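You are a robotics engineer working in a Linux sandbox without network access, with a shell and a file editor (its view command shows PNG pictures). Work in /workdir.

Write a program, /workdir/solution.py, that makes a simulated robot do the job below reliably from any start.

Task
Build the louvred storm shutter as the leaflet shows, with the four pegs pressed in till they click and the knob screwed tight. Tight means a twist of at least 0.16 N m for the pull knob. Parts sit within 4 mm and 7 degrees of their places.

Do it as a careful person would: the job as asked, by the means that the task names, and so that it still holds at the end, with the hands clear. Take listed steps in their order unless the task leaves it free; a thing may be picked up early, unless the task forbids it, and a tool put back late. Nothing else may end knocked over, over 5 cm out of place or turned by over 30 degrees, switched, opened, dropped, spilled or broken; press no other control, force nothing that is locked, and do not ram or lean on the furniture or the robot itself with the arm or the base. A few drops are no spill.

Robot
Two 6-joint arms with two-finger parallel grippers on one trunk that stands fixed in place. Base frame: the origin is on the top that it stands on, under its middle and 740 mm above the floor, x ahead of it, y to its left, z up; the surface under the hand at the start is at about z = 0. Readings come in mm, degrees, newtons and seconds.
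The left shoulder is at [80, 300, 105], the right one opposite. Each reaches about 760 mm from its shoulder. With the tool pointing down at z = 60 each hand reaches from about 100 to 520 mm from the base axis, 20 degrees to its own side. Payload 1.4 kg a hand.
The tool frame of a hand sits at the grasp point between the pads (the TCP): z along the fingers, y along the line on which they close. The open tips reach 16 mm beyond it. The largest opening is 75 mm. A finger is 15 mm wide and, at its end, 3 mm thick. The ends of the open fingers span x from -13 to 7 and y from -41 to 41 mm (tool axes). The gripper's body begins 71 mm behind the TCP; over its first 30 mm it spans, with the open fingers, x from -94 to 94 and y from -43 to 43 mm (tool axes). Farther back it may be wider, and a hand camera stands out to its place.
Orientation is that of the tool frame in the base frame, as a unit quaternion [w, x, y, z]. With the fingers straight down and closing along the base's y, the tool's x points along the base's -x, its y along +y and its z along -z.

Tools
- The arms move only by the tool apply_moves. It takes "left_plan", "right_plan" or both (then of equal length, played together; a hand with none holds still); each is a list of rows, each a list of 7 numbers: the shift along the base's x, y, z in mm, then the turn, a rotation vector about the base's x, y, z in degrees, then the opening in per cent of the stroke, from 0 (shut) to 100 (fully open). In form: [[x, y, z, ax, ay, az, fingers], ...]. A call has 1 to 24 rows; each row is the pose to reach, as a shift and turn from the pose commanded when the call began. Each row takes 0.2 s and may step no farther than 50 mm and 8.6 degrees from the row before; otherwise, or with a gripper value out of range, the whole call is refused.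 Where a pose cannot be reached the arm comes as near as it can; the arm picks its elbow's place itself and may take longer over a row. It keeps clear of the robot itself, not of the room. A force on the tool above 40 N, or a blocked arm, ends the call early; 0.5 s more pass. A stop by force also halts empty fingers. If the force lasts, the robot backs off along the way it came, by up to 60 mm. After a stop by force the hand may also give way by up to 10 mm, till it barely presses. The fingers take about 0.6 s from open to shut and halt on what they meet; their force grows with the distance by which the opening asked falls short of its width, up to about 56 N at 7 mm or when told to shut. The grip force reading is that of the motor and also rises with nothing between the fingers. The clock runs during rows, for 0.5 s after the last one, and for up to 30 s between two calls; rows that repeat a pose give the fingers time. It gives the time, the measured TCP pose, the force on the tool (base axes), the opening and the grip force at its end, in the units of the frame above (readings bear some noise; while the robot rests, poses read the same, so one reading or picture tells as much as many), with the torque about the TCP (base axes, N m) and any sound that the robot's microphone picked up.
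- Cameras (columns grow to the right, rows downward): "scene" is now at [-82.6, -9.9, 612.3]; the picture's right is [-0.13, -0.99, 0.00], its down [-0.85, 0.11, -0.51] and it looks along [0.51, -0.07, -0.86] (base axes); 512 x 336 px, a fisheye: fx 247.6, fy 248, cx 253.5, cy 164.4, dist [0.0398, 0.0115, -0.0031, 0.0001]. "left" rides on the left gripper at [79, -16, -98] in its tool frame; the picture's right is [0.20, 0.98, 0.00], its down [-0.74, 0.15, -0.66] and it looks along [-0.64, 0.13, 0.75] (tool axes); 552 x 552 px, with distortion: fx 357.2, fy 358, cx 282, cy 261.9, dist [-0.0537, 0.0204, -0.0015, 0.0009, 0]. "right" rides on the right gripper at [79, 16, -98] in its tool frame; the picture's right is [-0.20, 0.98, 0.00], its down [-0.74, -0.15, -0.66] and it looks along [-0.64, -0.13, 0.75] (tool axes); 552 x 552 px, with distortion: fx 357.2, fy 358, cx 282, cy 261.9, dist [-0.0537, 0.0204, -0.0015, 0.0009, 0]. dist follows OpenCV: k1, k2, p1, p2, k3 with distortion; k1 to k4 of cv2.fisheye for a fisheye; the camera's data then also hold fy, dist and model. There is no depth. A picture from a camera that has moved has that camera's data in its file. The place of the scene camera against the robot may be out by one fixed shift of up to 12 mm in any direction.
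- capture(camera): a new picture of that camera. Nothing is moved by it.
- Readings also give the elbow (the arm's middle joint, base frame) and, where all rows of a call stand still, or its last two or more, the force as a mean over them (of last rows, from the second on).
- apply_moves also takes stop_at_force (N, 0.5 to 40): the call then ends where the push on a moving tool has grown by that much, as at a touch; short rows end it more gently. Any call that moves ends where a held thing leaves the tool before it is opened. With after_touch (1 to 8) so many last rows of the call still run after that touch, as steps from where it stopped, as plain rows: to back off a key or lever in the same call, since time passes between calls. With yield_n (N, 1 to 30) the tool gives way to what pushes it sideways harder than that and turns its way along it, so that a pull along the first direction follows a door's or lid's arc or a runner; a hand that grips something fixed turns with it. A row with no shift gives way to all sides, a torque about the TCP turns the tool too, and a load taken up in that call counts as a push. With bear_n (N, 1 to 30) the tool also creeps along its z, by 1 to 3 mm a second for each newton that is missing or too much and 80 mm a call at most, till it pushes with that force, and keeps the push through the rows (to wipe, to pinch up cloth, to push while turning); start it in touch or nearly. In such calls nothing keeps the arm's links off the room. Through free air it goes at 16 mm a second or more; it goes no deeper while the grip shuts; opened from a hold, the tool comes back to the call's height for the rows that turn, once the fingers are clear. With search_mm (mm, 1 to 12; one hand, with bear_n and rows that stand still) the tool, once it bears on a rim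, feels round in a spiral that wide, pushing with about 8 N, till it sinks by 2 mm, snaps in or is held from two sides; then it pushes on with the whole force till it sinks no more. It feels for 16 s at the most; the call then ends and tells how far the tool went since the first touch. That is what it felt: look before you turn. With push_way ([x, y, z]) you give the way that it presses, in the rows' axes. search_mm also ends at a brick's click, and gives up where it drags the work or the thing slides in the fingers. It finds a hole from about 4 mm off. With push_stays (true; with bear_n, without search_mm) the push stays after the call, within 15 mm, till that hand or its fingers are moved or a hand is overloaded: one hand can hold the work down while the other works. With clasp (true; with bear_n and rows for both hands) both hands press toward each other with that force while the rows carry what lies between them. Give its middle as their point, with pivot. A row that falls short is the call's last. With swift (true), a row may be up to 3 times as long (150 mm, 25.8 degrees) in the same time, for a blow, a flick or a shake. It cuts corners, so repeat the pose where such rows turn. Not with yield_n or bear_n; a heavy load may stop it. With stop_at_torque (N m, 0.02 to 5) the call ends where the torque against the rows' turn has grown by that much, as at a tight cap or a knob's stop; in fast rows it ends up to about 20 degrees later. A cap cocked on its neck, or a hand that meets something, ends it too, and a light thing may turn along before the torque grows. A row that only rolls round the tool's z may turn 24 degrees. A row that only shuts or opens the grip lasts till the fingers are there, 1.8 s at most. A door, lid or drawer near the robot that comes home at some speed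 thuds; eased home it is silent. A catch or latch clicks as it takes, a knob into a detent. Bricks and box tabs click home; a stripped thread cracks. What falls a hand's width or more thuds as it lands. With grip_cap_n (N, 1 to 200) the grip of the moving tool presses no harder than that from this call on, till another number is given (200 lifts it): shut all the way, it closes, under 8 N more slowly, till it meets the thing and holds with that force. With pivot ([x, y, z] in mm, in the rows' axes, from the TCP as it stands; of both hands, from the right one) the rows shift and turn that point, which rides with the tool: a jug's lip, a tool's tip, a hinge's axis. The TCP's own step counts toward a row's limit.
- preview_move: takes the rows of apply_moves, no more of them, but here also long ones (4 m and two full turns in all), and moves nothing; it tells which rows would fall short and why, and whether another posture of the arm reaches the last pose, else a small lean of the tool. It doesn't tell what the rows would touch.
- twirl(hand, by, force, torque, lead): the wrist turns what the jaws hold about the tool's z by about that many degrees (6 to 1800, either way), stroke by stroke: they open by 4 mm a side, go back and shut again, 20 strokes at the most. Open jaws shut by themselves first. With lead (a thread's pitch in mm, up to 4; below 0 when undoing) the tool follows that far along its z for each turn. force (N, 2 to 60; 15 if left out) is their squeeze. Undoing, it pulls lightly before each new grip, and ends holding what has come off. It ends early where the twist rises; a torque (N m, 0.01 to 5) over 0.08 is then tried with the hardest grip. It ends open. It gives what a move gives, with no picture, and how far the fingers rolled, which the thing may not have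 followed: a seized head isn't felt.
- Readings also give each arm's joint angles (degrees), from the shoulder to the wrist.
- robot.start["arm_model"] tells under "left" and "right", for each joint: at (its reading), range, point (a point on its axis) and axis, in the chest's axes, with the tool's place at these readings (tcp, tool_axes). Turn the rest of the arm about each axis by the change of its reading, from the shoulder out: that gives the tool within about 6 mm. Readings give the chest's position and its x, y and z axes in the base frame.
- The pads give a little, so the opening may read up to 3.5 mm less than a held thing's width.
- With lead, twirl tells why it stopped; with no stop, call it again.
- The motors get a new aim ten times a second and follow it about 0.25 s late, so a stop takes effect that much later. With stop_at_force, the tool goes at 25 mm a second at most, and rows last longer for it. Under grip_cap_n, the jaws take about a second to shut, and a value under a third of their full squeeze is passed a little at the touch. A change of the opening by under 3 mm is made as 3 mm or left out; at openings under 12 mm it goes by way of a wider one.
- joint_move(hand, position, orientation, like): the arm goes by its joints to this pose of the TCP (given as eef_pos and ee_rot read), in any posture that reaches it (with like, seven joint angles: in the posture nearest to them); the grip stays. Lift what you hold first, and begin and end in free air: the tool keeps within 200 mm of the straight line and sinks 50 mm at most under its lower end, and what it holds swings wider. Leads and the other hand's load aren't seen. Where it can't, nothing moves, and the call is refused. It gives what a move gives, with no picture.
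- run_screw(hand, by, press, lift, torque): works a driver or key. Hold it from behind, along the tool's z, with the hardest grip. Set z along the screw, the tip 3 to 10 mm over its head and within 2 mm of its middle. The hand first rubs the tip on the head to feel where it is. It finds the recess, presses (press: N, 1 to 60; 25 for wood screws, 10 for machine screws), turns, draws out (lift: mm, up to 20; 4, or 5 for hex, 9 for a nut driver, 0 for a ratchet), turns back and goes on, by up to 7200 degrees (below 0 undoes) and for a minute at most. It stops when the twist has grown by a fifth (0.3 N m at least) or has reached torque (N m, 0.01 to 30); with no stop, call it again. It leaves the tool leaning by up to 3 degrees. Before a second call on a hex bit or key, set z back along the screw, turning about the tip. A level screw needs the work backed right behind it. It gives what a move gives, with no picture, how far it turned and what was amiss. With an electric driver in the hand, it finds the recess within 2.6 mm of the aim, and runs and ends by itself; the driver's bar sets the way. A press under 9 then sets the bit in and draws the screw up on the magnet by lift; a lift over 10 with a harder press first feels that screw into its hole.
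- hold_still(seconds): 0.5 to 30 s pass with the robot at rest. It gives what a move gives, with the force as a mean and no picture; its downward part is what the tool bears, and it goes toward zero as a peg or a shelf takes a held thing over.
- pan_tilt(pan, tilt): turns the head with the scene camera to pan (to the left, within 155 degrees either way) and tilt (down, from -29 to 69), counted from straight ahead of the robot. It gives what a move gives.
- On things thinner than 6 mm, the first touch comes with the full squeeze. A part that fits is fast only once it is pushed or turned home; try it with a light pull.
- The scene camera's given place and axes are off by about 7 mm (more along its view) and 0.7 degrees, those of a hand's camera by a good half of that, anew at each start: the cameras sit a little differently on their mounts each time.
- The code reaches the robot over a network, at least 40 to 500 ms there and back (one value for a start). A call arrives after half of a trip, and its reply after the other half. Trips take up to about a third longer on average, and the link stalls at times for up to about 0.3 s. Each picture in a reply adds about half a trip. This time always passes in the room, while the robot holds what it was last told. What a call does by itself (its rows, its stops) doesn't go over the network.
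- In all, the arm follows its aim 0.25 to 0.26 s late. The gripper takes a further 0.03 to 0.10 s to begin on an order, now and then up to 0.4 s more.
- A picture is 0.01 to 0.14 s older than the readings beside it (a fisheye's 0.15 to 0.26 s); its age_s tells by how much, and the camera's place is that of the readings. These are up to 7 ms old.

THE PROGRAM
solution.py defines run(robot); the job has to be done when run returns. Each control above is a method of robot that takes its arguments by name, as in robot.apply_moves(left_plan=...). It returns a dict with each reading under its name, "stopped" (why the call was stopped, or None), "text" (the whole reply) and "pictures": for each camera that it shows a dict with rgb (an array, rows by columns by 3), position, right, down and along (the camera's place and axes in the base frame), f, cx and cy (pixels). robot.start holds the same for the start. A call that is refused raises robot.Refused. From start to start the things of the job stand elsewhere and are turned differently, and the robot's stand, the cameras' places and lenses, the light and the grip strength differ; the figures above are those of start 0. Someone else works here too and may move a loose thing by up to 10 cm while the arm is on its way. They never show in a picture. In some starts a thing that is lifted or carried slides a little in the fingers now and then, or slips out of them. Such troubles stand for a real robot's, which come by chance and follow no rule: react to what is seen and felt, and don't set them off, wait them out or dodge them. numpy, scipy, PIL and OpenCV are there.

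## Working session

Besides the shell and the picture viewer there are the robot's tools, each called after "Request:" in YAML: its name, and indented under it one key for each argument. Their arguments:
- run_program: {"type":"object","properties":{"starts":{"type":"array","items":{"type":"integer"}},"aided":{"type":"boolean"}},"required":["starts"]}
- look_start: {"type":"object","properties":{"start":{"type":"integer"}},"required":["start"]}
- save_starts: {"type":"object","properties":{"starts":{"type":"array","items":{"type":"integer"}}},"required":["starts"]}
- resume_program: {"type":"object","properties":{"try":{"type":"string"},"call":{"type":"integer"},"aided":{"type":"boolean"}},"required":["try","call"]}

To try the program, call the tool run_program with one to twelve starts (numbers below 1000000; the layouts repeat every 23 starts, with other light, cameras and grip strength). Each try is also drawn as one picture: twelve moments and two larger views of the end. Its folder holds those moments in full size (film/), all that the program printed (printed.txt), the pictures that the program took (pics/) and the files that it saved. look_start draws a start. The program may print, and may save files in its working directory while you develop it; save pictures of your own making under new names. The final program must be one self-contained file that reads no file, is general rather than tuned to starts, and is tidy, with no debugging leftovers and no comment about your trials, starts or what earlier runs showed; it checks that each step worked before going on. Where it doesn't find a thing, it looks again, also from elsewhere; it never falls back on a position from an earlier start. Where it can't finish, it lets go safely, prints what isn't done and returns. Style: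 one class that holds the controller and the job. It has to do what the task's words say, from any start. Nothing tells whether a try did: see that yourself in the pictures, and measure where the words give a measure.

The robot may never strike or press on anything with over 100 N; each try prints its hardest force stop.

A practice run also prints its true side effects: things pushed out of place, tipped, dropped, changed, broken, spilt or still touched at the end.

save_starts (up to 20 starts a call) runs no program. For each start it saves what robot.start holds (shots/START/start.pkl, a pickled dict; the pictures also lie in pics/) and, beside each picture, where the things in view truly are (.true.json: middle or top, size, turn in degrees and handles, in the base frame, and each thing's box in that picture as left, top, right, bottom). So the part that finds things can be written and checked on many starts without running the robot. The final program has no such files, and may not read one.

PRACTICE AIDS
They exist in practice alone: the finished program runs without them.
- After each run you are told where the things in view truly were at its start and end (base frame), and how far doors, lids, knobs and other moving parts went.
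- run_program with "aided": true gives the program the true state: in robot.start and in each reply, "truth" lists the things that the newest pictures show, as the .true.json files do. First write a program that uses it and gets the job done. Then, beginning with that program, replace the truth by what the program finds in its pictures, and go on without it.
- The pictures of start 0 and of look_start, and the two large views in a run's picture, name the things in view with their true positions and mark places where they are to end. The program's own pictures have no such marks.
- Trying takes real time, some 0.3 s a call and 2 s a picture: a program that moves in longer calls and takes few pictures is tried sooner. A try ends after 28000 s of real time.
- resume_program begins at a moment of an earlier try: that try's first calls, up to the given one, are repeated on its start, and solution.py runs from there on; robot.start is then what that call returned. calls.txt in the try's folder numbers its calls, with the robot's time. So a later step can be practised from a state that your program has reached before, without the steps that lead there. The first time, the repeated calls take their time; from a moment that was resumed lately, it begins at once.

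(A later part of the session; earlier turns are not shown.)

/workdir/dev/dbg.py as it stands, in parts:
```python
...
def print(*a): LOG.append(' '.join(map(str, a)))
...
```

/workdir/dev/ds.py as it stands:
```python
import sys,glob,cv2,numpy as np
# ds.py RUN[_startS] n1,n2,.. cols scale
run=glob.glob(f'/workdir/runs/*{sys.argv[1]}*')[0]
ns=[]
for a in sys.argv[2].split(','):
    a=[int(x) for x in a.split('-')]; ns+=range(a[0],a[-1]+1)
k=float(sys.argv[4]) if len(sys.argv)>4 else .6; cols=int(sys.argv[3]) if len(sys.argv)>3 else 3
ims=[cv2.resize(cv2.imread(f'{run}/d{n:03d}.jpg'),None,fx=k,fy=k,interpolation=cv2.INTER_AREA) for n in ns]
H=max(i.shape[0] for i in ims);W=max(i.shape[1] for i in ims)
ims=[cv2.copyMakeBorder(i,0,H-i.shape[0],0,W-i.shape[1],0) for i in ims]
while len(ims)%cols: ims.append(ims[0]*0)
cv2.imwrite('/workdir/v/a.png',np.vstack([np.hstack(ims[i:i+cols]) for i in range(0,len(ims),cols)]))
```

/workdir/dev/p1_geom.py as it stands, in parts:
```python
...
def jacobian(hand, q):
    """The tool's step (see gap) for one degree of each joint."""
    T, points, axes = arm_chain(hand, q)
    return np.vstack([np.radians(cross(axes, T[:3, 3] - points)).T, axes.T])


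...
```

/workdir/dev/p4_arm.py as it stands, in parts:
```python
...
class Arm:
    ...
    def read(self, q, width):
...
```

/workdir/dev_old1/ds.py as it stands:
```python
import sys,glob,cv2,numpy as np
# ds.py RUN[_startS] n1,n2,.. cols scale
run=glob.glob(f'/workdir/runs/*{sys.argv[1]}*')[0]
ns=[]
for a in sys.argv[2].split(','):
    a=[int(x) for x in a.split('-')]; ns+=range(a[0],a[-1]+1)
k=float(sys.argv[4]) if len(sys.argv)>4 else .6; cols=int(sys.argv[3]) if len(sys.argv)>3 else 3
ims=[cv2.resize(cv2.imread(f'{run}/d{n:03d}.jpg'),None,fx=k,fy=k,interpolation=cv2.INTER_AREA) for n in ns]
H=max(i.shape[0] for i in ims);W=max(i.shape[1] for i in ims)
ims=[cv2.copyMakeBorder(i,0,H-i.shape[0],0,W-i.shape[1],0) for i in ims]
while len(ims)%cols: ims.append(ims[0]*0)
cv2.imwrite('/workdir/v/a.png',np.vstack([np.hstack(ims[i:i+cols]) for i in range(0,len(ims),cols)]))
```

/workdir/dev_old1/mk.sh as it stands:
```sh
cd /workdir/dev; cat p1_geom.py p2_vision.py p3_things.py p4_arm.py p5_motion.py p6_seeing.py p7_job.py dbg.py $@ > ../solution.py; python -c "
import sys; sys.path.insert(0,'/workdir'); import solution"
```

```bash
cd /workdir/dev; cat > lg.sh <<'E'
# lg.sh RUN from to : compact log
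cut -c1-${4:-130} /workdir/runs/*$1*/log.txt | sed -n "$2,$3p" | grep -v 'frame ok' | sed 's/  */ /g; s/\[ /[/g; s/ [0-9.]*s$//; s/cover //'
E
sh lg.sh 024 1 400 | grep -v 'strip\*\? ok'
```

```text
strip 1 t90 call28
 look_at [312. -226. 6.] strip
 forget strip [312. -226. 6.]
 look_at [302. -170. 6.] strip
 forget strip [302. -170. 6.]
 #9 r peg block ok n140 0.95/0.8 x2 d [-2.2 -0.6 2.1 -0.6 0.3 -1. ]
 plan @[300. -166.]>R1>@[410. 95.] t111
 plan @[294. -167.]>Rh>@[410. 95.] t132
 miss 22.7 [-0.41 2.07 -20.55 0.78 0.08 0.15]
 miss 7.5 [1.1 2.04 5.88 0.47 -0.65 0.22]
 miss 2.4 [0.52 -0.32 1.72 0.14 -0.07 -0.27]
 lowered [0.05 0.2 3.02 0.09 -0.3 0.17]
 lowered [-0.62 2.93 1.33 0.21 -0.1 0.19]
 lowered [2.52 2.1 3.78 1.18 -0.25 -0.1 ]
 lowered [0.05 1.23 2.49 0.35 -0.15 0.06]
 now [-0.19 -1.4 2.38 -0.45 -0.13 0.02] [45.15 42.82]
 seated [-0.49 -0.94 -0.01 0.03 -0.04 0.15]
strip 2 t180 call70
 plan @[292. -220.]>R2>@[231. 94.] t180
 plan @[292. -220.]>Rh>@[231. 94.] t206
 miss 22.1 [-3.67 4.42 -19.97 0.57 0.15 0.56]
 miss 1.3 [0.86 0.69 -0.08 0.12 -0.13 -0.08]
 lowered [0.94 -0.64 -0.52 -0.03 -0.06 -0.28]
 lowered [-1.84 3.58 0.19 0.28 -0.16 0.08]
 lowered [1.09 2.44 2.45 1.12 0.16 -0.2 ]
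 lowered [1.53 1.1 1.2 0.65 -0.22 0.01]
 now [1.97 -1.51 1.01 -0.17 -0.18 -0.06] [43.04 42.19]
 seated [2.21 -0.97 0.04 0.01 0. 0.12]
 survey [('leaflet', [599.0, 119.0]), ('frame', [321.0, 94.0]), ('peg', [440.0, -302.0]), ('peg', [498.0, -280.0]), ('peg', [268.
peg 1 t259 call113
 look_at [268. -404. 8.] peg
 #26 r frame NO n0 0.00/0.0 x2 d [0. 0. 0. 0. 0. 0.]
 forget peg [268. -404. 8.]
 #26 r peg block ok n75 0.56/0.5 x5 d [0.7 -1. -0.6 -0. -0.2 -0. ]
 #26 r peg ok n69 0.77/0.9 x9 d [1. -0.3 0.4 4.9 -5.1 1.2]
 look_at [440. -302. 8.] peg
 #27 r frame NO n0 0.00/0.0 x2 d [0. 0. 0. 0. 0. 0.]
 forget peg [440. -302. 8.]
 forget peg [498. -280. 8.]
 #27 r peg ok n69 0.83/0.9 x1 d [0.1 0.1 0.5 -0.7 -1.5 -1. ]
 #27 r peg ok n76 0.85/0.9 x1 d [-0.7 -0.3 -0.2 2.5 1. -3.2]
 look_at [474. -100. 8.] peg
 #28 r frame NO n25 0.29/0.0 x2 d [0.3 -0.2 -0.1 -0. 0. -0.1]
 forget peg [474. -100. 8.]
 #28 r peg ok n71 0.85/0.9 x1 d [1. 0. -0. -0.1 0.7 -2.4]
 plan @[440. -304.]>R0>@[409. 231.] t296
 #29 r peg ok n69 0.80/0.8 x6 d [0.3 0.3 -0. -0.2 0.3 -0.5]
 #30 r peg ok n65 0.73/0.8 x3 d [-0.3 0.4 -0.1 0.1 -0.3 0.1]
 #31 r peg* ok n60 0.83/1.0 x1 d [-0. 0.5 -0.1 0.2 0.1 0. ]
 plan @[441. -303.]>Rh>@[409. 231.] t322
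 #32 r peg* ok n60 0.87/1.0 x1 d [-0. -0.1 0.2 0.2 -0.1 0. ]
 miss 20.7 [-4.57 4.08 -19.66 -0.26 0.37 0.56]
 #33 r peg* ok n54 0.77/0.9 x4 d [0.1 -0. 0. 0.2 -0.2 0. ]
 miss 2.3 [0.01 0.27 2.25 0.12 0.01 -0.01]
 #34 r peg* ok n59 0.86/1.0 x1 d [0. 0. 0. 0. -0. 0.]
 miss 11.4 [-0.25 -0.11 -11.42 0. -0.06 0.06]
 #35 r peg* ok n57 0.83/1.0 x1 d [-0.2 -0.3 -0.1 0.1 -0. 0. ]
 miss 0.8 [0.36 -0.34 -0.57 -0.1 0.23 -0.06]
 lowered [-0.41 0.76 9.84 0.45 -0.5 0.03]
 lowered [-0.78 0.33 -2.93 -0.1 0.07 0.05]
 #37 r peg* ok n45 0.66/0.8 x4 d [0.3 0.4 0.1 0.1 -0. 0. ]
 miss 3.2 [0.14 -0.61 3.14 0.09 0.01 -0.05]
 #38 r peg* ok n55 0.81/0.9 x2 d [0. 0. 0. 0.2 -0.1 0. ]
 miss 1.2 [-0.4 -0.01 -1.01 -0.15 0.24 0.08]
 lowered [-0.06 0.39 1.17 -0. 0.09 0.01]
 #40 r peg ok n52 0.91/0.9 x1 d [1.6 -0.7 2.7 1.4 1.6 0.1]
 seated [1.36 -0.75 2.74 1.41 1.61 0.09]
 #41 l peg ok n35 0.70/0.6 x6 d [0.5 -1.6 -2.8 0.5 0.2 -0. ]
 proud 7.948556342386368 [1.81 -2.25 7.95 -0.7 2.94 -119.89]
 press 5 [2.85 0.34 5.64 -0.09 -0.93 -0.15] [3.5, -0.4, 13.9] dict_keys(['stopped', 'text', 't', 'left_eef_pos', 'left_ee_rot'
 press 10 [-2.91 2.16 0.03 0.4 0.49 -0.11] [0.1, 0.7, 13.2] 
 TEXT 434.1 ['heard: snap']
 press 15 [-3.41 2.57 -2.09 0.58 0.86 -0.09] [-0.3, 0.9, 16.1] 
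 press 20 [-4.91 2.9 -4.39 0.66 1.24 -0.09] [1.9, 1.8, 20.5] 
 press 25 [-5.93 3.43 -7.58 0.89 1.9 -0.07] [1.9, 1.3, 23.8] 
 press 30 [-6.14 3.19 -9.12 0.84 2.12 -0.09] [2.1, 0.5, 29.4] 
 #42 l peg ok n32 0.84/0.8 x1 d [-0.3 0.3 -2. -0.1 -0.1 0. ]
 seated [-0.27 0.22 -1.95 -0.04 -0.08 0. ]
peg 2 t447 call202
 plan @[495. -280.]>R2>@[411. -42.] t447
 #43 r peg ok n64 0.94/0.9 x1 d [-0.8 0.7 -1.7 2.2 2.8 -0.7]
 #44 r peg ok n51 0.96/1.0 x1 d [0.6 0.7 0.2 -0.2 -0.3 -0.1]
 #45 r peg* ok n29 0.71/0.8 x4 d [0.3 0.1 0.5 -0.2 0.2 0. ]
 plan @[495. -279.]>Rh>@[411. -42.] t463
 #46 r peg* ok n31 0.84/0.8 x1 d [-0.1 0.2 0.7 -0.2 -0.3 0. ]
 miss 16.7 [0.47 1.54 -16.54 0.34 -0.36 0.01]
 #47 r peg* ok n32 0.86/0.8 x1 d [0. 0. 0.2 -0.3 -0.5 0. ]
 miss 0.9 [-0.36 0.19 -0.43 0.54 0.5 -0.03]
 #48 r peg* ok n29 0.83/0.8 x3 d [0.1 -0. -0.3 -0.3 -0.5 0. ]
 miss 12.9 [-0.77 -0.38 -12.8 0.38 0.62 -0.09]
 #49 r peg* ok n34 0.83/0.8 x3 d [-0. -0.1 -0.1 -0.2 -0.4 -0. ]
 miss 1.4 [-1.05 -0.24 0.15 0.22 0.57 0.09]
 #50 r peg* ok n31 0.89/0.8 x1 d [0. -0.1 0.1 0. 0. 0. ]
 miss 0.7 [0.29 0.63 0.06 -0.04 -0.05 0.02]
 lowered [0.22 -0.06 -0.5 0.05 -0.05 -0.02]
 #52 r peg ok n37 0.80/0.8 x1 d [0.6 -1. 4.1 0.7 -0.5 -0. ]
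 seated [0.58 -0.96 4.14 0.69 -0.47 -0.04]
SETBACK no hand can press the peg
peg 2 t518 call245
 plan @[471. -102.]>R2>@[411. -42.] t518
 #53 r peg ok n59 0.97/0.9 x1 d [0.5 -0.1 -0.7 -0.6 -2.2 -0.2]
 #54 r peg ok n52 0.96/1.0 x1 d [-0.3 0.8 -0.6 0. 0.6 -0.1]
 #55 r peg* ok n32 0.78/0.7 x4 d [0.4 0.8 -0.6 -0.6 0.3 0.1]
 plan @[470. -102.]>Rh>@[411. -42.] t541
 #56 r peg* ok n40 1.00/1.0 x1 d [0. 0.2 0.2 -0.5 -0.9 0. ]
 miss 19.0 [0.15 2.58 -18.66 0.97 0.53 0.15]
 #57 r peg* ok n30 0.88/0.9 x1 d [0.1 0. 0. -0.3 -0.5 -0. ]
 miss 8.6 [-2.77 0.43 -7.32 0.93 2.33 0.05]
 #58 r peg* ok n30 0.88/0.8 x1 d [0. -0. -0.1 -0.2 -0.4 -0. ]
 miss 5.6 [-2.24 0.21 -4.75 0.37 1.16 0.11]
 #59 r peg* ok n31 0.91/0.9 x1 d [-0. 0. 0.2 -0.1 -0.1 0. ]
 miss 16.4 [-1.53 0.76 -16.1 0.52 1.03 0.05]
 #60 r peg* ok n30 0.88/0.8 x1 d [-0. -0. 0.2 0. 0. 0. ]
 miss 17.4 [-4.86 1.42 -15.73 0.77 3.39 0.09]
 #61 r peg* ok n32 0.94/1.0 x1 d [0. 0. -0.1 0. 0.1 0. ]
 miss 18.1 [-4.63 2.6 -16.2 1.18 3.57 0.15]
 #62 r peg* ok n32 0.94/1.0 x1 d [0. -0. -0. 0.2 0.3 0. ]
 miss 17.7 [-5.18 3.22 -15.48 1.31 3.46 0.2 ]
 #63 r peg* ok n32 0.94/1.0 x1 d [-0.1 0. 0.1 0. 0. -0. ]
 miss 17.3 [-5.01 2.8 -14.99 1.93 3.74 0.24]
SETBACK the peg does not line up
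~~~~~~~~~~~~~~~~~~~~~~~~~~~~~~~~~~~~~~~~~~~~~~~~~~~~~~~~~~~~~~~~~~~~^^^^^^^^^^^^^^^^^
 File "solution.py", line 1696, in fit_peg
 self.start_peg(arm, seat, goal)
 ~~~~~~~~~~~~~~^^^^^^^^^^^^^^^^^
 File "solution.py", line 1641, in start_peg
 self.line_up(arm, shift(Z * 30) @ home, 1.2)
 ~~~~~~~~~~~~^^^^^^^^^^^^^^^^^^^^^^^^^^^^^^^^
 File "solution.py", line 1564, in line_up
 raise Setback(f"the {arm.load.shape.name} does not line up")
<run_path>.Setback: the peg does not line up

END t 638.5
```

```bash
cd /workdir/dev; python - <<'E'
from off import *
import re
A=[];B=[]
for run in ('022','024','021'):
    d=glob.glob(f'/workdir/runs/{run}*')[0]; T={}
    for tx in open(d+'/texts.txt').read().split('\n\n'):
        r=dict(l.split(': ',1) for l in tx.split('\n') if ': ' in l)
        if 't' in r: T[r['t']]=r
    for l in open(d+'/moves.txt'):
        m=re.match(r't([\d.]+) (\w) rows\d+ q\[(.*?)\] lead\[(.*?)\]',l)
        if not m or m[1] not in T: continue
        h='left' if m[2]=='l' else 'right'; r=T[m[1]]; q=np.array(m[3].split(),float); lead=np.array(m[4].split(),float)
        W=np.r_[eval(r[h+'_wrist_force']),eval(r[h+'_torque'])]; J=jacobian(h,q)
        tau=np.degrees(J[:3]).T@W[:3]/1000+J[3:].T@W[3:]
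        A.append(lead);B.append(-tau)
A=np.array(A);B=np.array(B)
for j in range(6):
    k,c=np.polyfit(A[:,j],B[:,j],1); print(j,np.degrees(k).round(1),c.round(2),np.std(B[:,j]-k*A[:,j]-c).round(2),np.abs(A[:,j]).max())
E
python ds.py 024 31,35,36,39,40,41,42,44,50,51,52,45 4 0.62;  awk -F'[t ]' '($2>420 && $2<447)' /workdir/runs/024*/moves.txt | cut -c1-170 | sed 's/  */ /g'
```

```text
0 51.6 0.04 0.51 1.6
1 33.9 0.5 1.49 7.4
2 76.7 0.06 0.92 5.8
3 -15.6 -0.04 1.15 4.4
4 9.7 -0.0 0.23 7.0
5 5.8 0.02 0.18 2.1
t420.1 l rows3 q[12.4 15.1 92.1 59.8 96.5 24.3] lead[-0.4 -1.7 1.2 -1.7 -0.9 -0.7] p[412.3 231.2 97.4] F[5.9, -2.5, 1.7] w0.0 
t421.4 l rows2 q[12.3 15. 92.1 59.7 96.4 24.2] lead[-0.3 -1.7 1.3 -1.6 -0.8 -0.6] p[412.7 231.5 98. ] F[6.8, -3.2, 2.7] w0.0 
t422.9 l rows3 q[12.7 14.8 92.6 59.8 96.4 24.3] lead[ 0.1 -1.6 1. 1.1 -0.8 -0.7] p[410.6 231.7 96.9] F[5.8, -1.1, 0.2] w0.0 
t424.3 l rows2 q[12.7 14.7 92.4 59.9 96.4 24.3] lead[ 0.3 -1.5 -1. 1.1 -0.8 -0.7] p[410.7 231.7 97.9] F[-0.6, 0.2, -4.2] w0.0 
t428.2 l rows15 q[12.7 14.8 93.7 57.5 96.4 24. ] lead[ 0.4 1.4 2.3 -2.2 -0.8 -0.4] p[414.6 231.2 92.7] F[4.5, 0.1, 12.3] w0.0 
t430.6 l rows7 q[12.7 14.8 94.2 57.1 96.5 24. ] lead[ 0.1 2.7 2.8 1.3 -0. 0.3] p[414. 231.6 90.5] F[3.5, -0.4, 13.9] w0.0 
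t432.3 l rows4 q[12.7 15. 95.2 57.4 96.7 24. ] lead[ 0.1 3.7 2.7 1.4 -0.2 0.3] p[408.2 233.4 84.9] F[0.1, 0.7, 13.2] w0.0 
t434.1 l rows4 q[12.7 15.3 95.3 57.4 96.8 24. ] lead[ 0.1 4.6 3.6 1.7 -0.3 0.3] p[407.7 233.8 82.8] F[-0.3, 0.9, 16.1] w0.0 heard: snap
t435.8 l rows4 q[12.7 15.4 95.7 57.3 96.8 24. ] lead[ 0.1 5.7 4.1 2.2 -0.3 0.3] p[406.2 234.2 80.5] F[1.9, 1.8, 20.5] w0.0 
t437.5 l rows4 q[12.7 15.9 95.8 57.4 96.9 24. ] lead[ 0.1 6.4 5. 2.5 -0.4 0.3] p[405.2 234.7 77.3] F[1.9, 1.3, 23.8] w0.0 
t439.2 l rows4 q[12.7 16.1 95.9 57.3 96.8 24. ] lead[ 0.1 7.4 5.8 3. -0.3 0.3] p[405. 234.4 75.8] F[2.1, 0.5, 29.4] w0.0 
t443.2 l rows15 q[12.6 15.1 94.9 57.4 97.1 24. ] lead[ 0.2 0.1 0.1 -0.5 -0.7 0.3] p[409.9 234.9 85.6] F[-3.0, 0.2, 0.7] w0.0 
t445.2 l rows5 q[12.8 14.9 91. 61.1 96.6 24.1] lead[ 0.2 -1.6 -1.2 1.4 -1.1 1. ] p[411.7 231.7 102.8] F[0.1, 0.5, -3.8] w0.0 
```

View /workdir/v/a.png

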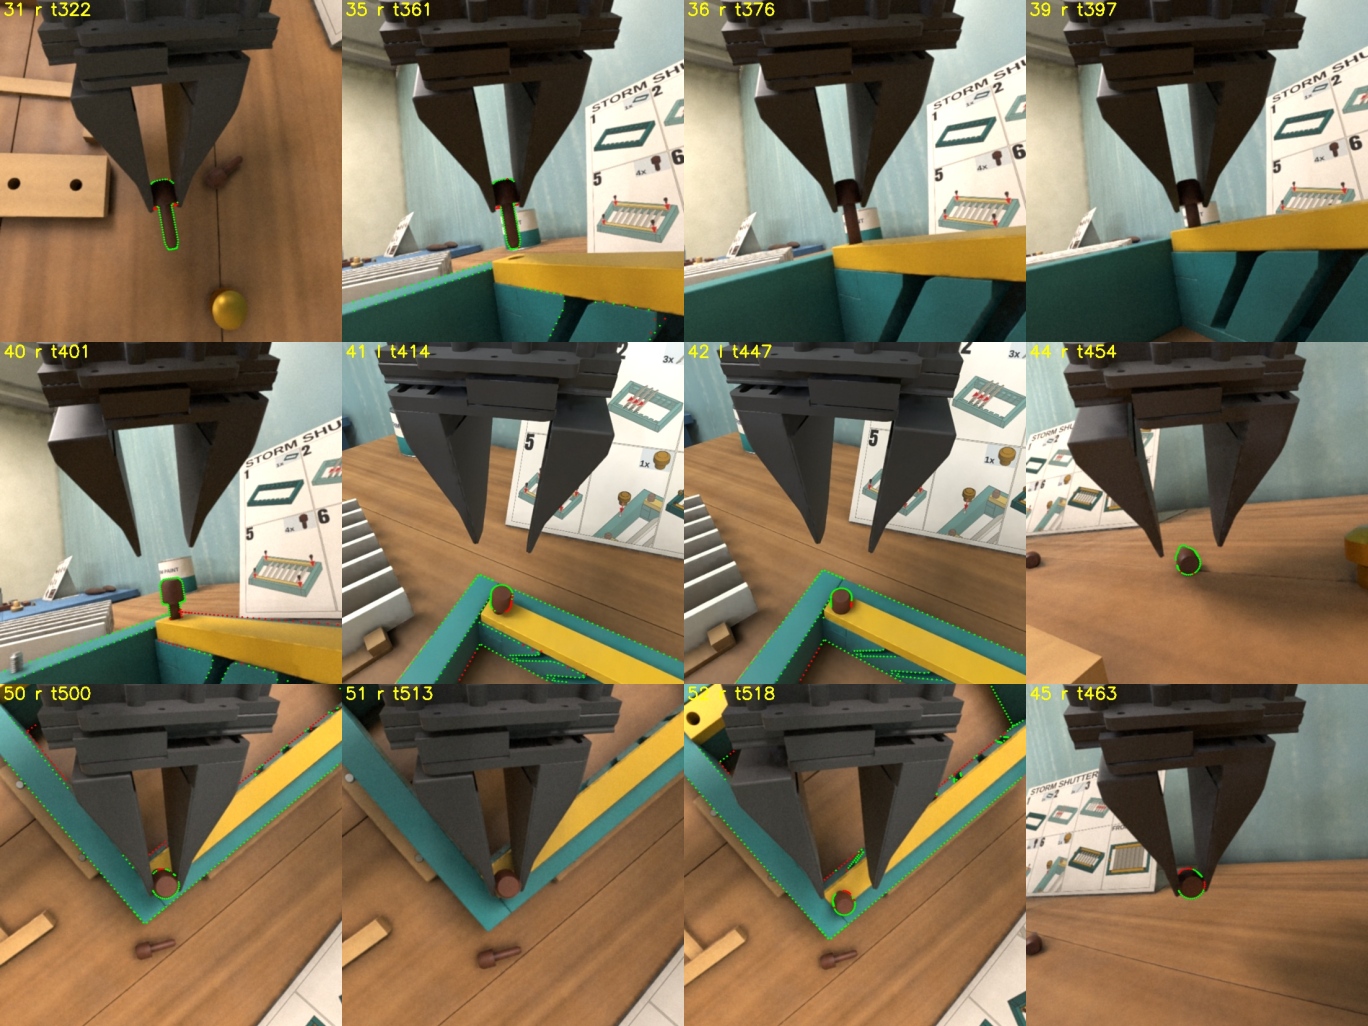

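```bash
cd /workdir/dev; ls; wc -l p*.py dbg.py; cat mk.sh; ls ../runs | tail -5
```

```text
ba.py
base.py
ck.py
ck_.py
ctl0.py
dbg.py
ds.py
dv.py
frame_ba.py
frame_fit.py
grip.pkl
grip_ba.py
grip_fit.py
guard.pkl
guard.py
guard2.py
kin_fit.py
kin_probe.py
lagfit.py
lay0.pkl
lay10.pkl
lay12.pkl
lay14.pkl
lay15.pkl
lay16.pkl
lay17.pkl
lay2.pkl
lay20.pkl
lay22.pkl
lay3.pkl
lay4.pkl
lay5.pkl
lay6.pkl
lay7.pkl
lg.sh
mk.sh
off.py
p1_geom.py
p2_old.py
p2_vision.py
p3_things.py
p4_arm.py
p5_motion.py
p6_seeing.py
p7_job.py
p8_build.py
sheet.py
sub.py
t1.py
t10.py
t11.py
t12.py
t13.py
t14.py
t15.py
t16.py
t17.py
t18.py
t19.py
t2.py
t3.py
t4.py
t5.py
t6.py
t7.py
t8.py
t9.py
tour.pkl
tour.py
truth.py
x1.py
x10.py
x11.py
x12.py
x2.py
x3.py
x4.py
x5.py
x6.py
x7.py
x8.py
x9.py
zo.py
zoom.py
   203 p1_geom.py
   257 p2_old.py
   277 p2_vision.py
   128 p3_things.py
   174 p4_arm.py
   219 p5_motion.py
   325 p6_seeing.py
   222 p7_job.py
   219 p8_build.py
   122 dbg.py
  2146 total
cd /workdir/dev; cat p1_geom.py p2_vision.py p3_things.py p4_arm.py p5_motion.py p6_seeing.py p7_job.py p8_build.py dbg.py $@ > ../solution.py; python -c "
import sys; sys.path.insert(0,'/workdir'); import solution"
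020_start16
021_start16
022_start16
023_start16
024_start16
```

```bash
cd /workdir/dev; cat p1_geom.py p2_vision.py
```

```text
"""Builds the louvred storm shutter: seven slats, two cover strips, four pegs and the pull knob."""
import itertools
import math

import cv2
import numpy as np
from scipy.sparse.csgraph import dijkstra
from scipy.spatial import ConvexHull
from scipy.spatial.distance import cdist
from scipy.spatial.transform import Rotation

# ---------------------------------------------------------------- poses (4 x 4; mm and degrees)

X, Y, Z = np.eye(3)


def unit(v):
    return np.asarray(v, float) / np.linalg.norm(v)


def turn(rotvec):
    T = np.eye(4)
    T[:3, :3] = cv2.Rodrigues(np.radians(np.asarray(rotvec, float)))[0]
    return T


def shift(v):
    T = np.eye(4)
    T[:3, 3] = v
    return T


def fan(axis, angles):
    return np.array([turn(axis * degrees) for degrees in angles])


def combined(*factors):
    """All products of one pose out of each factor."""
    T = np.eye(4)[None]
    for factor in factors:
        T = (T[:, None] @ np.reshape(factor, (-1, 4, 4))).reshape(-1, 4, 4)
    return T


def cross(a, b):
    return a[..., [1, 2, 0]] * b[..., [2, 0, 1]] - a[..., [2, 0, 1]] * b[..., [1, 2, 0]]


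def pose_of(position, x, z):
    """The pose with this z axis whose x axis lies nearest to the given x."""
    z = unit(z)
    y = unit(cross(z, np.asarray(x, float)))
    T = shift(position)
    T[:3, :3] = np.column_stack([cross(y, z), y, z])
    return T


def inverse(T):
    I = np.eye(4)
    I[:3, :3] = T[:3, :3].T
    I[:3, 3] = -T[:3, :3].T @ T[:3, 3]
    return I


def apply(T, points):
    return np.asarray(points, float) @ T[:3, :3].T + T[:3, 3]


def nudged(T, step):
    """T shifted by step[:3] and turned about its origin by step[3:], both in the outer axes."""
    N = T.copy()
    N[:3, :3] = turn(step[3:])[:3, :3] @ T[:3, :3]
    N[:3, 3] += step[:3]
    return N


def gap(T, goal):
    """The step that nudges T onto goal."""
    rotvec = Rotation.from_matrix(goal[:3, :3] @ T[:3, :3].T).as_rotvec(degrees=True)
    return np.concatenate([goal[:3, 3] - T[:3, 3], rotvec])


def carried(offset):
    """Turns a step about one point into the same step about the point that lies offset from it."""
    A = np.eye(6)
    A[:3, 3:] = np.radians(cross(np.eye(3), offset)).T
    return A


def spread(T, mm, degrees):
    """The covariance of a step, from its spreads along and about the axes of T."""
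    R = np.kron(np.eye(2), T[:3, :3])
    return R @ np.diag(np.concatenate([np.broadcast_to(mm, 3), np.broadcast_to(degrees, 3)]) ** 2.0) @ R.T


def length(v):
    return float(np.linalg.norm(v))


def angle(a, b):
    return math.degrees(math.acos(max(-1.0, min(1.0, float(unit(a) @ unit(b))))))


def heading(v):
    return math.degrees(math.atan2(v[1], v[0]))


# ---------------------------------------------------------------- the arms

HANDS = ("left", "right")
SIDE = {"left": 1.0, "right": -1.0}
LIMITS = np.array([[-148, 173], [-88, 118], [2, 175], [-88, 88], [2, 178], [-118, 118]], float)
UPPER_ARM, FOREARM, WRIST_LINK, SHOULDER_OUT, ELBOW_STRAIGHT = 264.0, 252.25, 74.0, 20.0, 13.76
WRIST_IN_TOOL = np.array([-44.0, 0.0, -166.3])
DOWN = turn([0, 180, 0])
RAISED = np.array([0, -26, 74, 14, 90, 0.0])


def arm_base(hand):
    return np.array([60.0, 300.0 * SIDE[hand], 105.0])


def arm_chain(hand, q):
    """For six joint angles: the tool's pose, a point on each joint's axis, and the axes."""
    s = SIDE[hand]
    azimuth = math.radians(-s * q[0])
    out = np.array([math.cos(azimuth), math.sin(azimuth), 0.0])
    across = np.array([-out[1], out[0], 0.0])

    def rising(degrees):
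        return out * math.cos(math.radians(degrees)) + Z * math.sin(math.radians(degrees))

    pitch = 90 - q[1] - q[2] - q[3]
    shoulder = arm_base(hand) + SHOULDER_OUT * out
    elbow = shoulder + UPPER_ARM * rising(90 - q[1])
    wrist = elbow + FOREARM * rising(90 + ELBOW_STRAIGHT - q[1] - q[2])
    centre = wrist + WRIST_LINK * rising(pitch)
    swing = rising(pitch + 90)
    T = np.eye(4)
    T[:3, :3] = np.column_stack([-swing, across, rising(pitch)])
    T = turn(swing * s * (q[4] - 90)) @ T @ turn(Z * -s * q[5])
    T[:3, 3] = centre - T[:3, :3] @ WRIST_IN_TOOL
    points = np.array([arm_base(hand), shoulder, elbow, wrist, centre, centre])
    return T, points, np.array([-s * Z, across, across, across, s * swing, -s * T[:3, 2]])


def forward(hand, q):
    return arm_chain(hand, q)[0]


def jacobian(hand, q):
    """The tool's step (see gap) for one degree of each joint."""
    T, points, axes = arm_chain(hand, q)
    return np.vstack([np.radians(cross(axes, T[:3, 3] - points)).T, axes.T])


def joints_for(hand, T):
    """The joint angles for a tool pose, or for each of an array of them; NaN beyond the arm's length."""
    s = SIDE[hand]
    wx, wy, wz = np.moveaxis(T[..., :3, :3] @ WRIST_IN_TOOL + T[..., :3, 3] - arm_base(hand), -1, 0)
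    azimuth = np.arctan2(wy, wx)
    ahead, left, up = (np.moveaxis(T[..., row, :3], -1, 0) for row in range(3))
    out, across = ahead * np.cos(azimuth) + left * np.sin(azimuth), left * np.cos(azimuth) - ahead * np.sin(azimuth)
    pitch = np.arctan2(up[2], out[2])
    pitch = pitch - 2 * np.pi * (pitch > np.pi / 2)
    swing = up * np.cos(pitch) - out * np.sin(pitch)
    x = np.hypot(wx, wy) - SHOULDER_OUT - WRIST_LINK * np.cos(pitch)
    z = wz - WRIST_LINK * np.sin(pitch)
    cosine = (x * x + z * z - UPPER_ARM ** 2 - FOREARM ** 2) / (2 * UPPER_ARM * FOREARM)
    bend = np.arccos(np.where(np.abs(cosine) > 1, np.nan, cosine))
    rise = np.arctan2(z, x) + np.arctan2(FOREARM * np.sin(bend), UPPER_ARM + FOREARM * cosine)
    q = np.stack([-s * azimuth, -rise, bend, rise - bend - pitch, s * np.arcsin(np.clip(across[2], -1, 1)),
                  -s * np.arctan2(swing[1], -swing[0])], -1)
    return np.degrees(q) + [0, 90, ELBOW_STRAIGHT, -ELBOW_STRAIGHT, 90, 0]


def joint_room(q):
    """Degrees to the nearest joint limit, or to an arm so straight or so folded that it is hard to steer."""
    leans = np.radians(np.cumsum(q[..., 1:4], -1) - [0, ELBOW_STRAIGHT, 0])
    wrist_out = SHOULDER_OUT + np.sin(leans) @ [UPPER_ARM, FOREARM, WRIST_LINK]
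    room = np.minimum(q - LIMITS[:, 0], LIMITS[:, 1] - q).min(-1)
    return np.fmax(np.minimum(room, np.minimum((q[..., 2] - 24) / 2, (wrist_out - 45) / 3)), -90.0)


def cheapest_path(costs, checked_cost, patience):
    """The nodes that lead from node 0 to node 1, or None; each edge's cost is checked only when it is needed."""
    known = set()
    for _ in range(patience):
        before = dijkstra(costs, indices=0, return_predecessors=True)[1]
        if before[1] < 0:
            break
        path = [1]
        while path[0]:
            path.insert(0, int(before[path[0]]))
        fresh = [edge for edge in zip(path, path[1:]) if edge not in known]
        if not fresh:
            return path
        for edge in fresh:
            known.add(edge)
            costs[edge] = checked_cost(*edge)
            if costs[edge] == math.inf:
                break
    return None


# ---------------------------------------------------------------- shapes and their fit to pictures

def box(x, y, z):
    return np.array(list(itertools.product(x, y, z)), float)


def prism(outline, x):
    return np.array([[a, y, z] for a in x for y, z in outline], float)


def lathe(profile, centre=(0, 0), sides=20):
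    """The corners of a body turned about z; profile lists (radius, z)."""
    a = np.linspace(0, 2 * np.pi, sides, endpoint=False)
    grow = 2 / (1 + math.cos(math.pi / sides))
    return np.array([[centre[0] + r * grow * math.cos(t), centre[1] + r * grow * math.sin(t), z]
                     for r, z in profile for t in a])


class Shape:
    """A rigid thing of one colour: convex solids, their edges as points, and the rims of its holes."""

    def __init__(self, colour, solids, step=3.0, holes=(), enough=25):
        self.colour, self.solids, self.corners, self.enough = colour, solids, np.vstack(solids), enough
        self.radius = np.linalg.norm(self.corners, axis=1).max()
        self.boxes = np.array([[corners.min(0), corners.max(0)] for corners in solids])
        faces, samples = [], []
        for corners in solids:
            hull = ConvexHull(corners)
            faces.append(np.unique(hull.equations.round(5), axis=0))
            for i, j in itertools.product(range(len(hull.simplices)), range(3)):
                k = hull.neighbors[i, j]
                n1, n2 = hull.equations[i, :3], hull.equations[k, :3]
                if k > i and n1 @ n2 < 0.999:
                    a, b = corners[np.delete(hull.simplices[i], j)]
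                    count = max(1, round(length(b - a) / step))
                    samples += [[a + (b - a) * (n + 0.5) / count, unit(b - a), n1, n2] for n in range(count)]
        most = max(map(len, faces))
        self.planes = np.array([np.vstack([f] + [f[:1]] * (most - len(f))) for f in faces], np.float32)
        rims = []
        for centre, radius, up in holes:
            for t in np.linspace(0, 2 * np.pi, 16, endpoint=False):
                out = np.array([math.cos(t), math.sin(t), 0.0])
                rims.append([centre + radius * out, cross(Z, out), up * Z, -out])
        self.points, self.tangents, self.left, self.right = np.array(samples + rims).transpose(1, 0, 2)
        self.rim = np.arange(len(self.points)) >= len(samples)

    def hit(self, T, origin, rays, margin=0.0):
        """For each ray: how far it goes till it meets the shape at pose T, and the normal there."""
        normals = self.planes[..., :3] @ T[:3, :3].T.astype(np.float32)
        outside = (self.planes[..., :3] @ apply(inverse(T), origin) + self.planes[..., 3] - margin).astype(np.float32)
        slope = np.einsum("sfk,mk->sfm", normals, rays.astype(np.float32), optimize=True)
        slope[np.abs(slope) < 1e-7] = 1e-7
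        reach = -outside[..., None] / slope
        entry = np.where(slope < 0, reach, -np.inf)
        near, far = entry.max(1), np.where(slope > 0, reach, np.inf).min(1)
        near[(near > far) | (near < 0)] = np.inf
        solid, each = near.argmin(0), np.arange(len(rays))
        return near[solid, each], normals[solid, entry[solid, :, each].argmax(1)]

    def footprint(self, T, cell):
        """A filter for maps seen from above that answers to the shape at T, and to nothing round it."""
        half = int(np.linalg.norm(apply(T, self.corners)[:, :2], axis=1).max() / cell) + 8
        inside = np.zeros((2 * half + 1, 2 * half + 1), np.uint8)
        for solid in self.solids:
            outline = np.round((apply(T, solid)[:, 1::-1] / cell + half) * 16).astype(np.int32)
            cv2.fillConvexPoly(inside, cv2.convexHull(outline), 1, shift=4)
        ring = cv2.dilate(inside, np.ones((13, 13))) - cv2.dilate(inside, np.ones((7, 7)))
        return (inside / inside.sum() - ring / ring.sum()).astype(np.float32)


class Picture:
    """A camera's picture, balanced by the bench's colour, with the camera's lens and pose."""

    def __init__(self, data, pose, balance=None):
        self.pose, self.fisheye = pose, data["model"] == "fisheye"
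        self.K = np.array([[data["f"], 0, data["cx"]], [0, data["fy"], data["cy"]], [0, 0, 1.0]])
        self.dist = np.asarray(data["dist"], float)
        self.rgb = cv2.GaussianBlur(data["rgb"].astype(np.float32), (0, 0), 0.6)
        self.size = np.array(self.rgb.shape[1::-1])
        log = np.log(self.rgb + 4)
        red, blue = log[..., 0] - log[..., 1], log[..., 2] - log[..., 1]
        if balance is None:
            bench = (red > 0.15) & (red < 0.55) & (blue < -0.25) & (blue > -0.75)
            balance = (np.median(red[bench]) - 0.3, np.median(blue[bench]) + 0.39) if bench.any() else (0, 0)
        self.balance = balance
        self.red, self.blue, self.light = red - balance[0], blue - balance[1], log[..., 1]
        self.masks = {}

    def mask(self, colour):
        """How surely each pixel has this colour, from 0 to 1."""
        if colour not in self.masks:
            def over(value, threshold, width):
                return np.clip((value - threshold) / width + 0.5, 0, 1)
            red, blue = self.red, self.blue
            if colour == "teal":
                mask = over(-red, 0.36, 0.3)
            elif colour == "yellow":
                mask = over(-blue, 0.72, 0.25)
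            elif colour == "brown":
                mask = over(red + 0.77 * blue, 0.075, 0.09) * over(red, 0.14, 0.1)
            elif colour == "wood":
                mask = over(-np.abs(red - 0.27), -0.17, 0.06) * over(-np.abs(blue + 0.4), -0.16, 0.06)
            elif colour == "pale":
                wood = self.mask("wood")
                usual = cv2.blur(self.light * wood, (101, 101)) / (cv2.blur(wood, (101, 101)) + 1e-4)
                mask = over(self.light - usual - 2 * (red - 0.3), 0.22, 0.35) * wood
            elif colour == "bright":
                mask = self.mask("white") * over(self.light - cv2.blur(self.light, (9, 9)), 0.1, 0.25)
            elif colour == "white":
                mask = over(blue, -0.27, 0.14) * over(red, -0.16, 0.15) * over(-red, -0.2, 0.12)
            else:
                mask = over(-self.light, -4.55, 0.3) * over(blue, -0.3, 0.15) * over(red, -0.25, 0.15)
            self.masks[colour] = mask.astype(np.float32)
        return self.masks[colour]

    def project(self, points):
        """Pixels of points given in the base frame; far outside the picture for what it cannot show."""
        p = apply(inverse(self.pose), points)
        ahead = np.maximum(p[..., 2], 1e-3)
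        x, y = p[..., 0] / ahead, p[..., 1] / ahead
        r2, k = x * x + y * y + 1e-12, self.dist
        if self.fisheye:
            t = np.arctan(np.sqrt(r2))
            scale = t * (1 + k[0] * t ** 2 + k[1] * t ** 4 + k[2] * t ** 6 + k[3] * t ** 8) / np.sqrt(r2)
            x, y = x * scale, y * scale
        else:
            r2 = np.minimum(r2, 2.0)
            scale = 1 + k[0] * r2 + k[1] * r2 ** 2 + k[4] * r2 ** 3
            near = r2 < 2.0
            x, y = (x * scale + near * (2 * k[2] * x * y + k[3] * (r2 + 2 * x * x)),
                    y * scale + near * (2 * k[3] * x * y + k[2] * (r2 + 2 * y * y)))
        return np.stack([self.K[0, 0] * x + self.K[0, 2], self.K[1, 1] * y + self.K[1, 2]], -1)

    def rays(self, pixels):
        undistort = cv2.fisheye.undistortPoints if self.fisheye else cv2.undistortPoints
        flat = undistort(np.asarray(pixels, float).reshape(-1, 1, 2), self.K, self.dist)[:, 0]
        rays = np.column_stack([flat, np.ones(len(flat))]) @ self.pose[:3, :3].T
        return rays / np.linalg.norm(rays, axis=1, keepdims=True)

    def on_level(self, pixels, z):
        """Where the sight lines of these pixels meet the height z."""
        rays, eye = self.rays(pixels), self.pose[:3, 3]
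        return eye + rays * ((z - eye[2]) / np.minimum(rays[:, 2], -0.02))[:, None]

    def shows(self, pixels, border=3):
        return ((pixels >= border) & (pixels <= self.size - 1 - border)).all(-1)

    def sample(self, image, pixels):
        pixels = np.clip(pixels, -9, 9999).astype(np.float32)
        return cv2.remap(image, pixels[..., 0], pixels[..., 1], cv2.INTER_LINEAR, borderMode=cv2.BORDER_REPLICATE)

    def hidden(self, points, others, slack=1.0, margin=0.0):
        """Which points lie behind one of the others, a list of (shape, pose), grown by the margin."""
        eye = self.pose[:3, 3]
        depth = np.linalg.norm(points - eye, axis=1)
        covered = np.zeros(len(points), bool)
        for shape, T in others if len(points) else ():
            covered |= shape.hit(T, eye, (points - eye) / depth[:, None], margin)[0] < depth - slack
        return covered

    def edges(self, shape, T, others):
        """The edge points of the shape at T that can be seen: their indices and sides.

        The side is 1 or -1 for a point of the outline (which way the shape lies), and 0 for a crease.
        """
        eye = self.pose[:3, 3]
        points = apply(T, shape.points)
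        depth = np.linalg.norm(points - eye, axis=1)
        sight = (points - eye) / depth[:, None]
        own = sight @ T[:3, :3]
        facing1, facing2 = (own * shape.left).sum(1), (own * shape.right).sum(1)
        sharp = (shape.left * shape.right).sum(1) < 0.6
        wanted = np.where(shape.rim, facing1 < -0.25, (facing1 * facing2 < 0) | (sharp & (facing1 < 0)))
        across = cross(sight, shape.tangents @ T[:3, :3].T)
        spread = np.linalg.norm(across, axis=1)
        index = np.flatnonzero(wanted & (spread > 0.15) & self.shows(self.project(points)))
        if not len(index):
            return index, index
        depth, points = depth[index], points[index]
        probes = sight[index] + np.array([-2.2, -0.4, 0.4, 2.2])[:, None, None] * (
            across[index] / spread[index, None] / self.K[0, 0])
        far, normal = shape.hit(T, eye, probes.reshape(-1, 3))
        far, normal = far.reshape(4, -1), normal.reshape(4, -1, 3)
        met = np.isfinite(far)
        seen = (far[1:3] > depth - 2.5).any(0) & (far[1:3] > depth - 6).all(0) & met[1:3].any(0)
        outline = (met[0] == met[1]) & (met[2] == met[3]) & (met[1] != met[2])
        far = np.minimum(far, 1e5)
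        crease = met.all(0) & ((normal[1] * normal[2]).sum(1) < 0.7) & (
            (normal[0] * normal[1]).sum(1) > 0.9) & ((normal[2] * normal[3]).sum(1) > 0.9)
        seen &= outline | (crease & (shape.colour != "dark")) | shape.rim[index]
        for other, U in others:
            near = other.hit(U, eye, probes[[0, 3]].reshape(-1, 3))[0].reshape(2, -1)
            seen &= (near > depth - 1.5).all(0)
            if other.colour == shape.colour:
                outline &= np.isinf(near).all(0)
        side = np.where(outline, np.where(met[2], 1, -1), 0)
        return index[seen], side[seen]

    def seek_edges(self, colour, pixels, across, side, reach):
        """Looks along each normal for the edge; gives its offset in pixels and how clear it is."""
        pitch = 0.5 if reach < 8 else 1.0
        wing = round(2 / pitch)
        offsets = np.arange(-round(reach / pitch) - wing - 1, round(reach / pitch) + wing + 2) * pitch
        line = pixels[:, None] + offsets[:, None] * across[:, None]
        along = across[:, None, ::-1] * [1, -1]
        rgb = sum(self.sample(self.rgb, line + along * k) for k in (-1.2, 0, 1.2)) / 3
        member = sum(self.sample(self.mask(colour), line + along * k) for k in (-1.2, 0, 1.2)) / 3
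        slope = np.linalg.norm(rgb[:, wing + 1:1 - wing] - rgb[:, wing - 1:-wing - 1], axis=2) / (2 * pitch)
        before, after = member[:, :-2 * wing], member[:, 2 * wing:]
        belongs = np.where(side[:, None] == 0, 0.7 * np.maximum(before, after), side[:, None] * (after - before))
        if reach < 6 and colour == "white":
            belongs = np.maximum(belongs, 0.4 * np.minimum(before, after))
        peak = (slope[:, 1:-1] >= slope[:, :-2]) & (slope[:, 1:-1] > slope[:, 2:])
        offsets = offsets[wing + 1:-wing - 1]
        clear = (np.maximum(belongs, 0) * slope ** 2 / (slope ** 2 + 30))[:, 1:-1] * peak
        clear *= self.shows(line[:, wing + 1:-wing - 1], 1)
        best, each = (clear * np.exp(-0.5 * (offsets / reach) ** 2)).argmax(1), np.arange(len(pixels))
        a, b, c = (slope[each, best + k] for k in range(3))
        between = np.clip(0.5 * (a - c) / np.minimum(a - 2 * b + c, -1e-6), -0.5, 0.5)
        return offsets[best] + between * pitch, clear[each, best]

    def normals(self, points, tangents):
        """Pixels of edge points and the edges' normals in the picture."""
        pixels = self.project(points)
        run = self.project(points + 0.2 * tangents) - pixels
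        run /= np.linalg.norm(run, axis=1, keepdims=True) + 1e-9
        return pixels, run[:, ::-1] * [-1, 1]

    def fit(self, shape, guess, doubt, others=(), reach=12.0, start=None):
        """Moves the shape onto the picture's edges; doubt is the covariance of the guess (see spread)."""
        T, trust = guess if start is None else start, np.linalg.inv(doubt)
        result = Fit(guess, np.zeros((6, 6)), np.zeros(1, bool), np.zeros(1, bool))
        reaches = [reach * 0.6 ** n for n in range(9) if reach * 0.6 ** n > 3] + [3.0, 2.0]
        seen_at = None
        for reach in reaches:
            if seen_at is None or np.abs(self.project(apply(T, shape.points[index])) - seen_at).max() > 2:
                index, side = self.edges(shape, T, others)
                if len(index) < 6:
                    return result
                seen_at = self.project(apply(T, shape.points[index]))
            use = (side != 0) | (reach < 6) | ((side != 0).sum() < 12)
            local, tangents = shape.points[index[use]], shape.tangents[index[use]] @ T[:3, :3].T
            pixels, across = self.normals(apply(T, local), tangents)
            offset, clear = self.seek_edges(shape.colour, pixels, across, side[use], reach)
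            found = pixels + across * offset[:, None]
            for scale in (0.5, 0.3, 0.2):
                points = apply(T, local)
                pixels = self.project(points)
                miss = ((found - pixels) * across).sum(1)
                rate = np.column_stack([((self.project(points + 0.1 * e) - pixels) * across).sum(1) * 10
                                        for e in np.eye(3)])
                J = np.hstack([rate, np.radians(cross(points - T[:3, 3], rate))])
                sigma = max(0.5, reach * scale)
                weight = clear * (clear > 0.12) / (1 + (miss / sigma) ** 2) ** 2 / sigma ** 2
                weight /= 2 + len(miss) / 60
                evidence = J.T @ (J * weight[:, None])
                T = nudged(T, np.linalg.solve(evidence + trust, J.T @ (weight * miss) + trust @ gap(T, guess)))
        good = (clear > 0.12) & (np.abs(miss) < 1.2)
        result = Fit(T, evidence, good, np.abs(shape.tangents[index[use], 0]) < 0.7)
        result.marks = pixels, found, good, index[use], across
        return result


class Fit:
    """A fitted pose, the inverse covariance that the picture lends it, and the edge points that agree.

    ends is their share among the edges that cross the shape's x axis, and so place a long part lengthwise.
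    """

    def __init__(self, pose, evidence, good, crosswise):
        self.pose, self.evidence, self.count, self.share = pose, evidence, good.sum(), good.mean()
        self.ends = good[crosswise].sum() / max(crosswise.sum(), 8)

    def worth(self):
        return self.count * self.share
```

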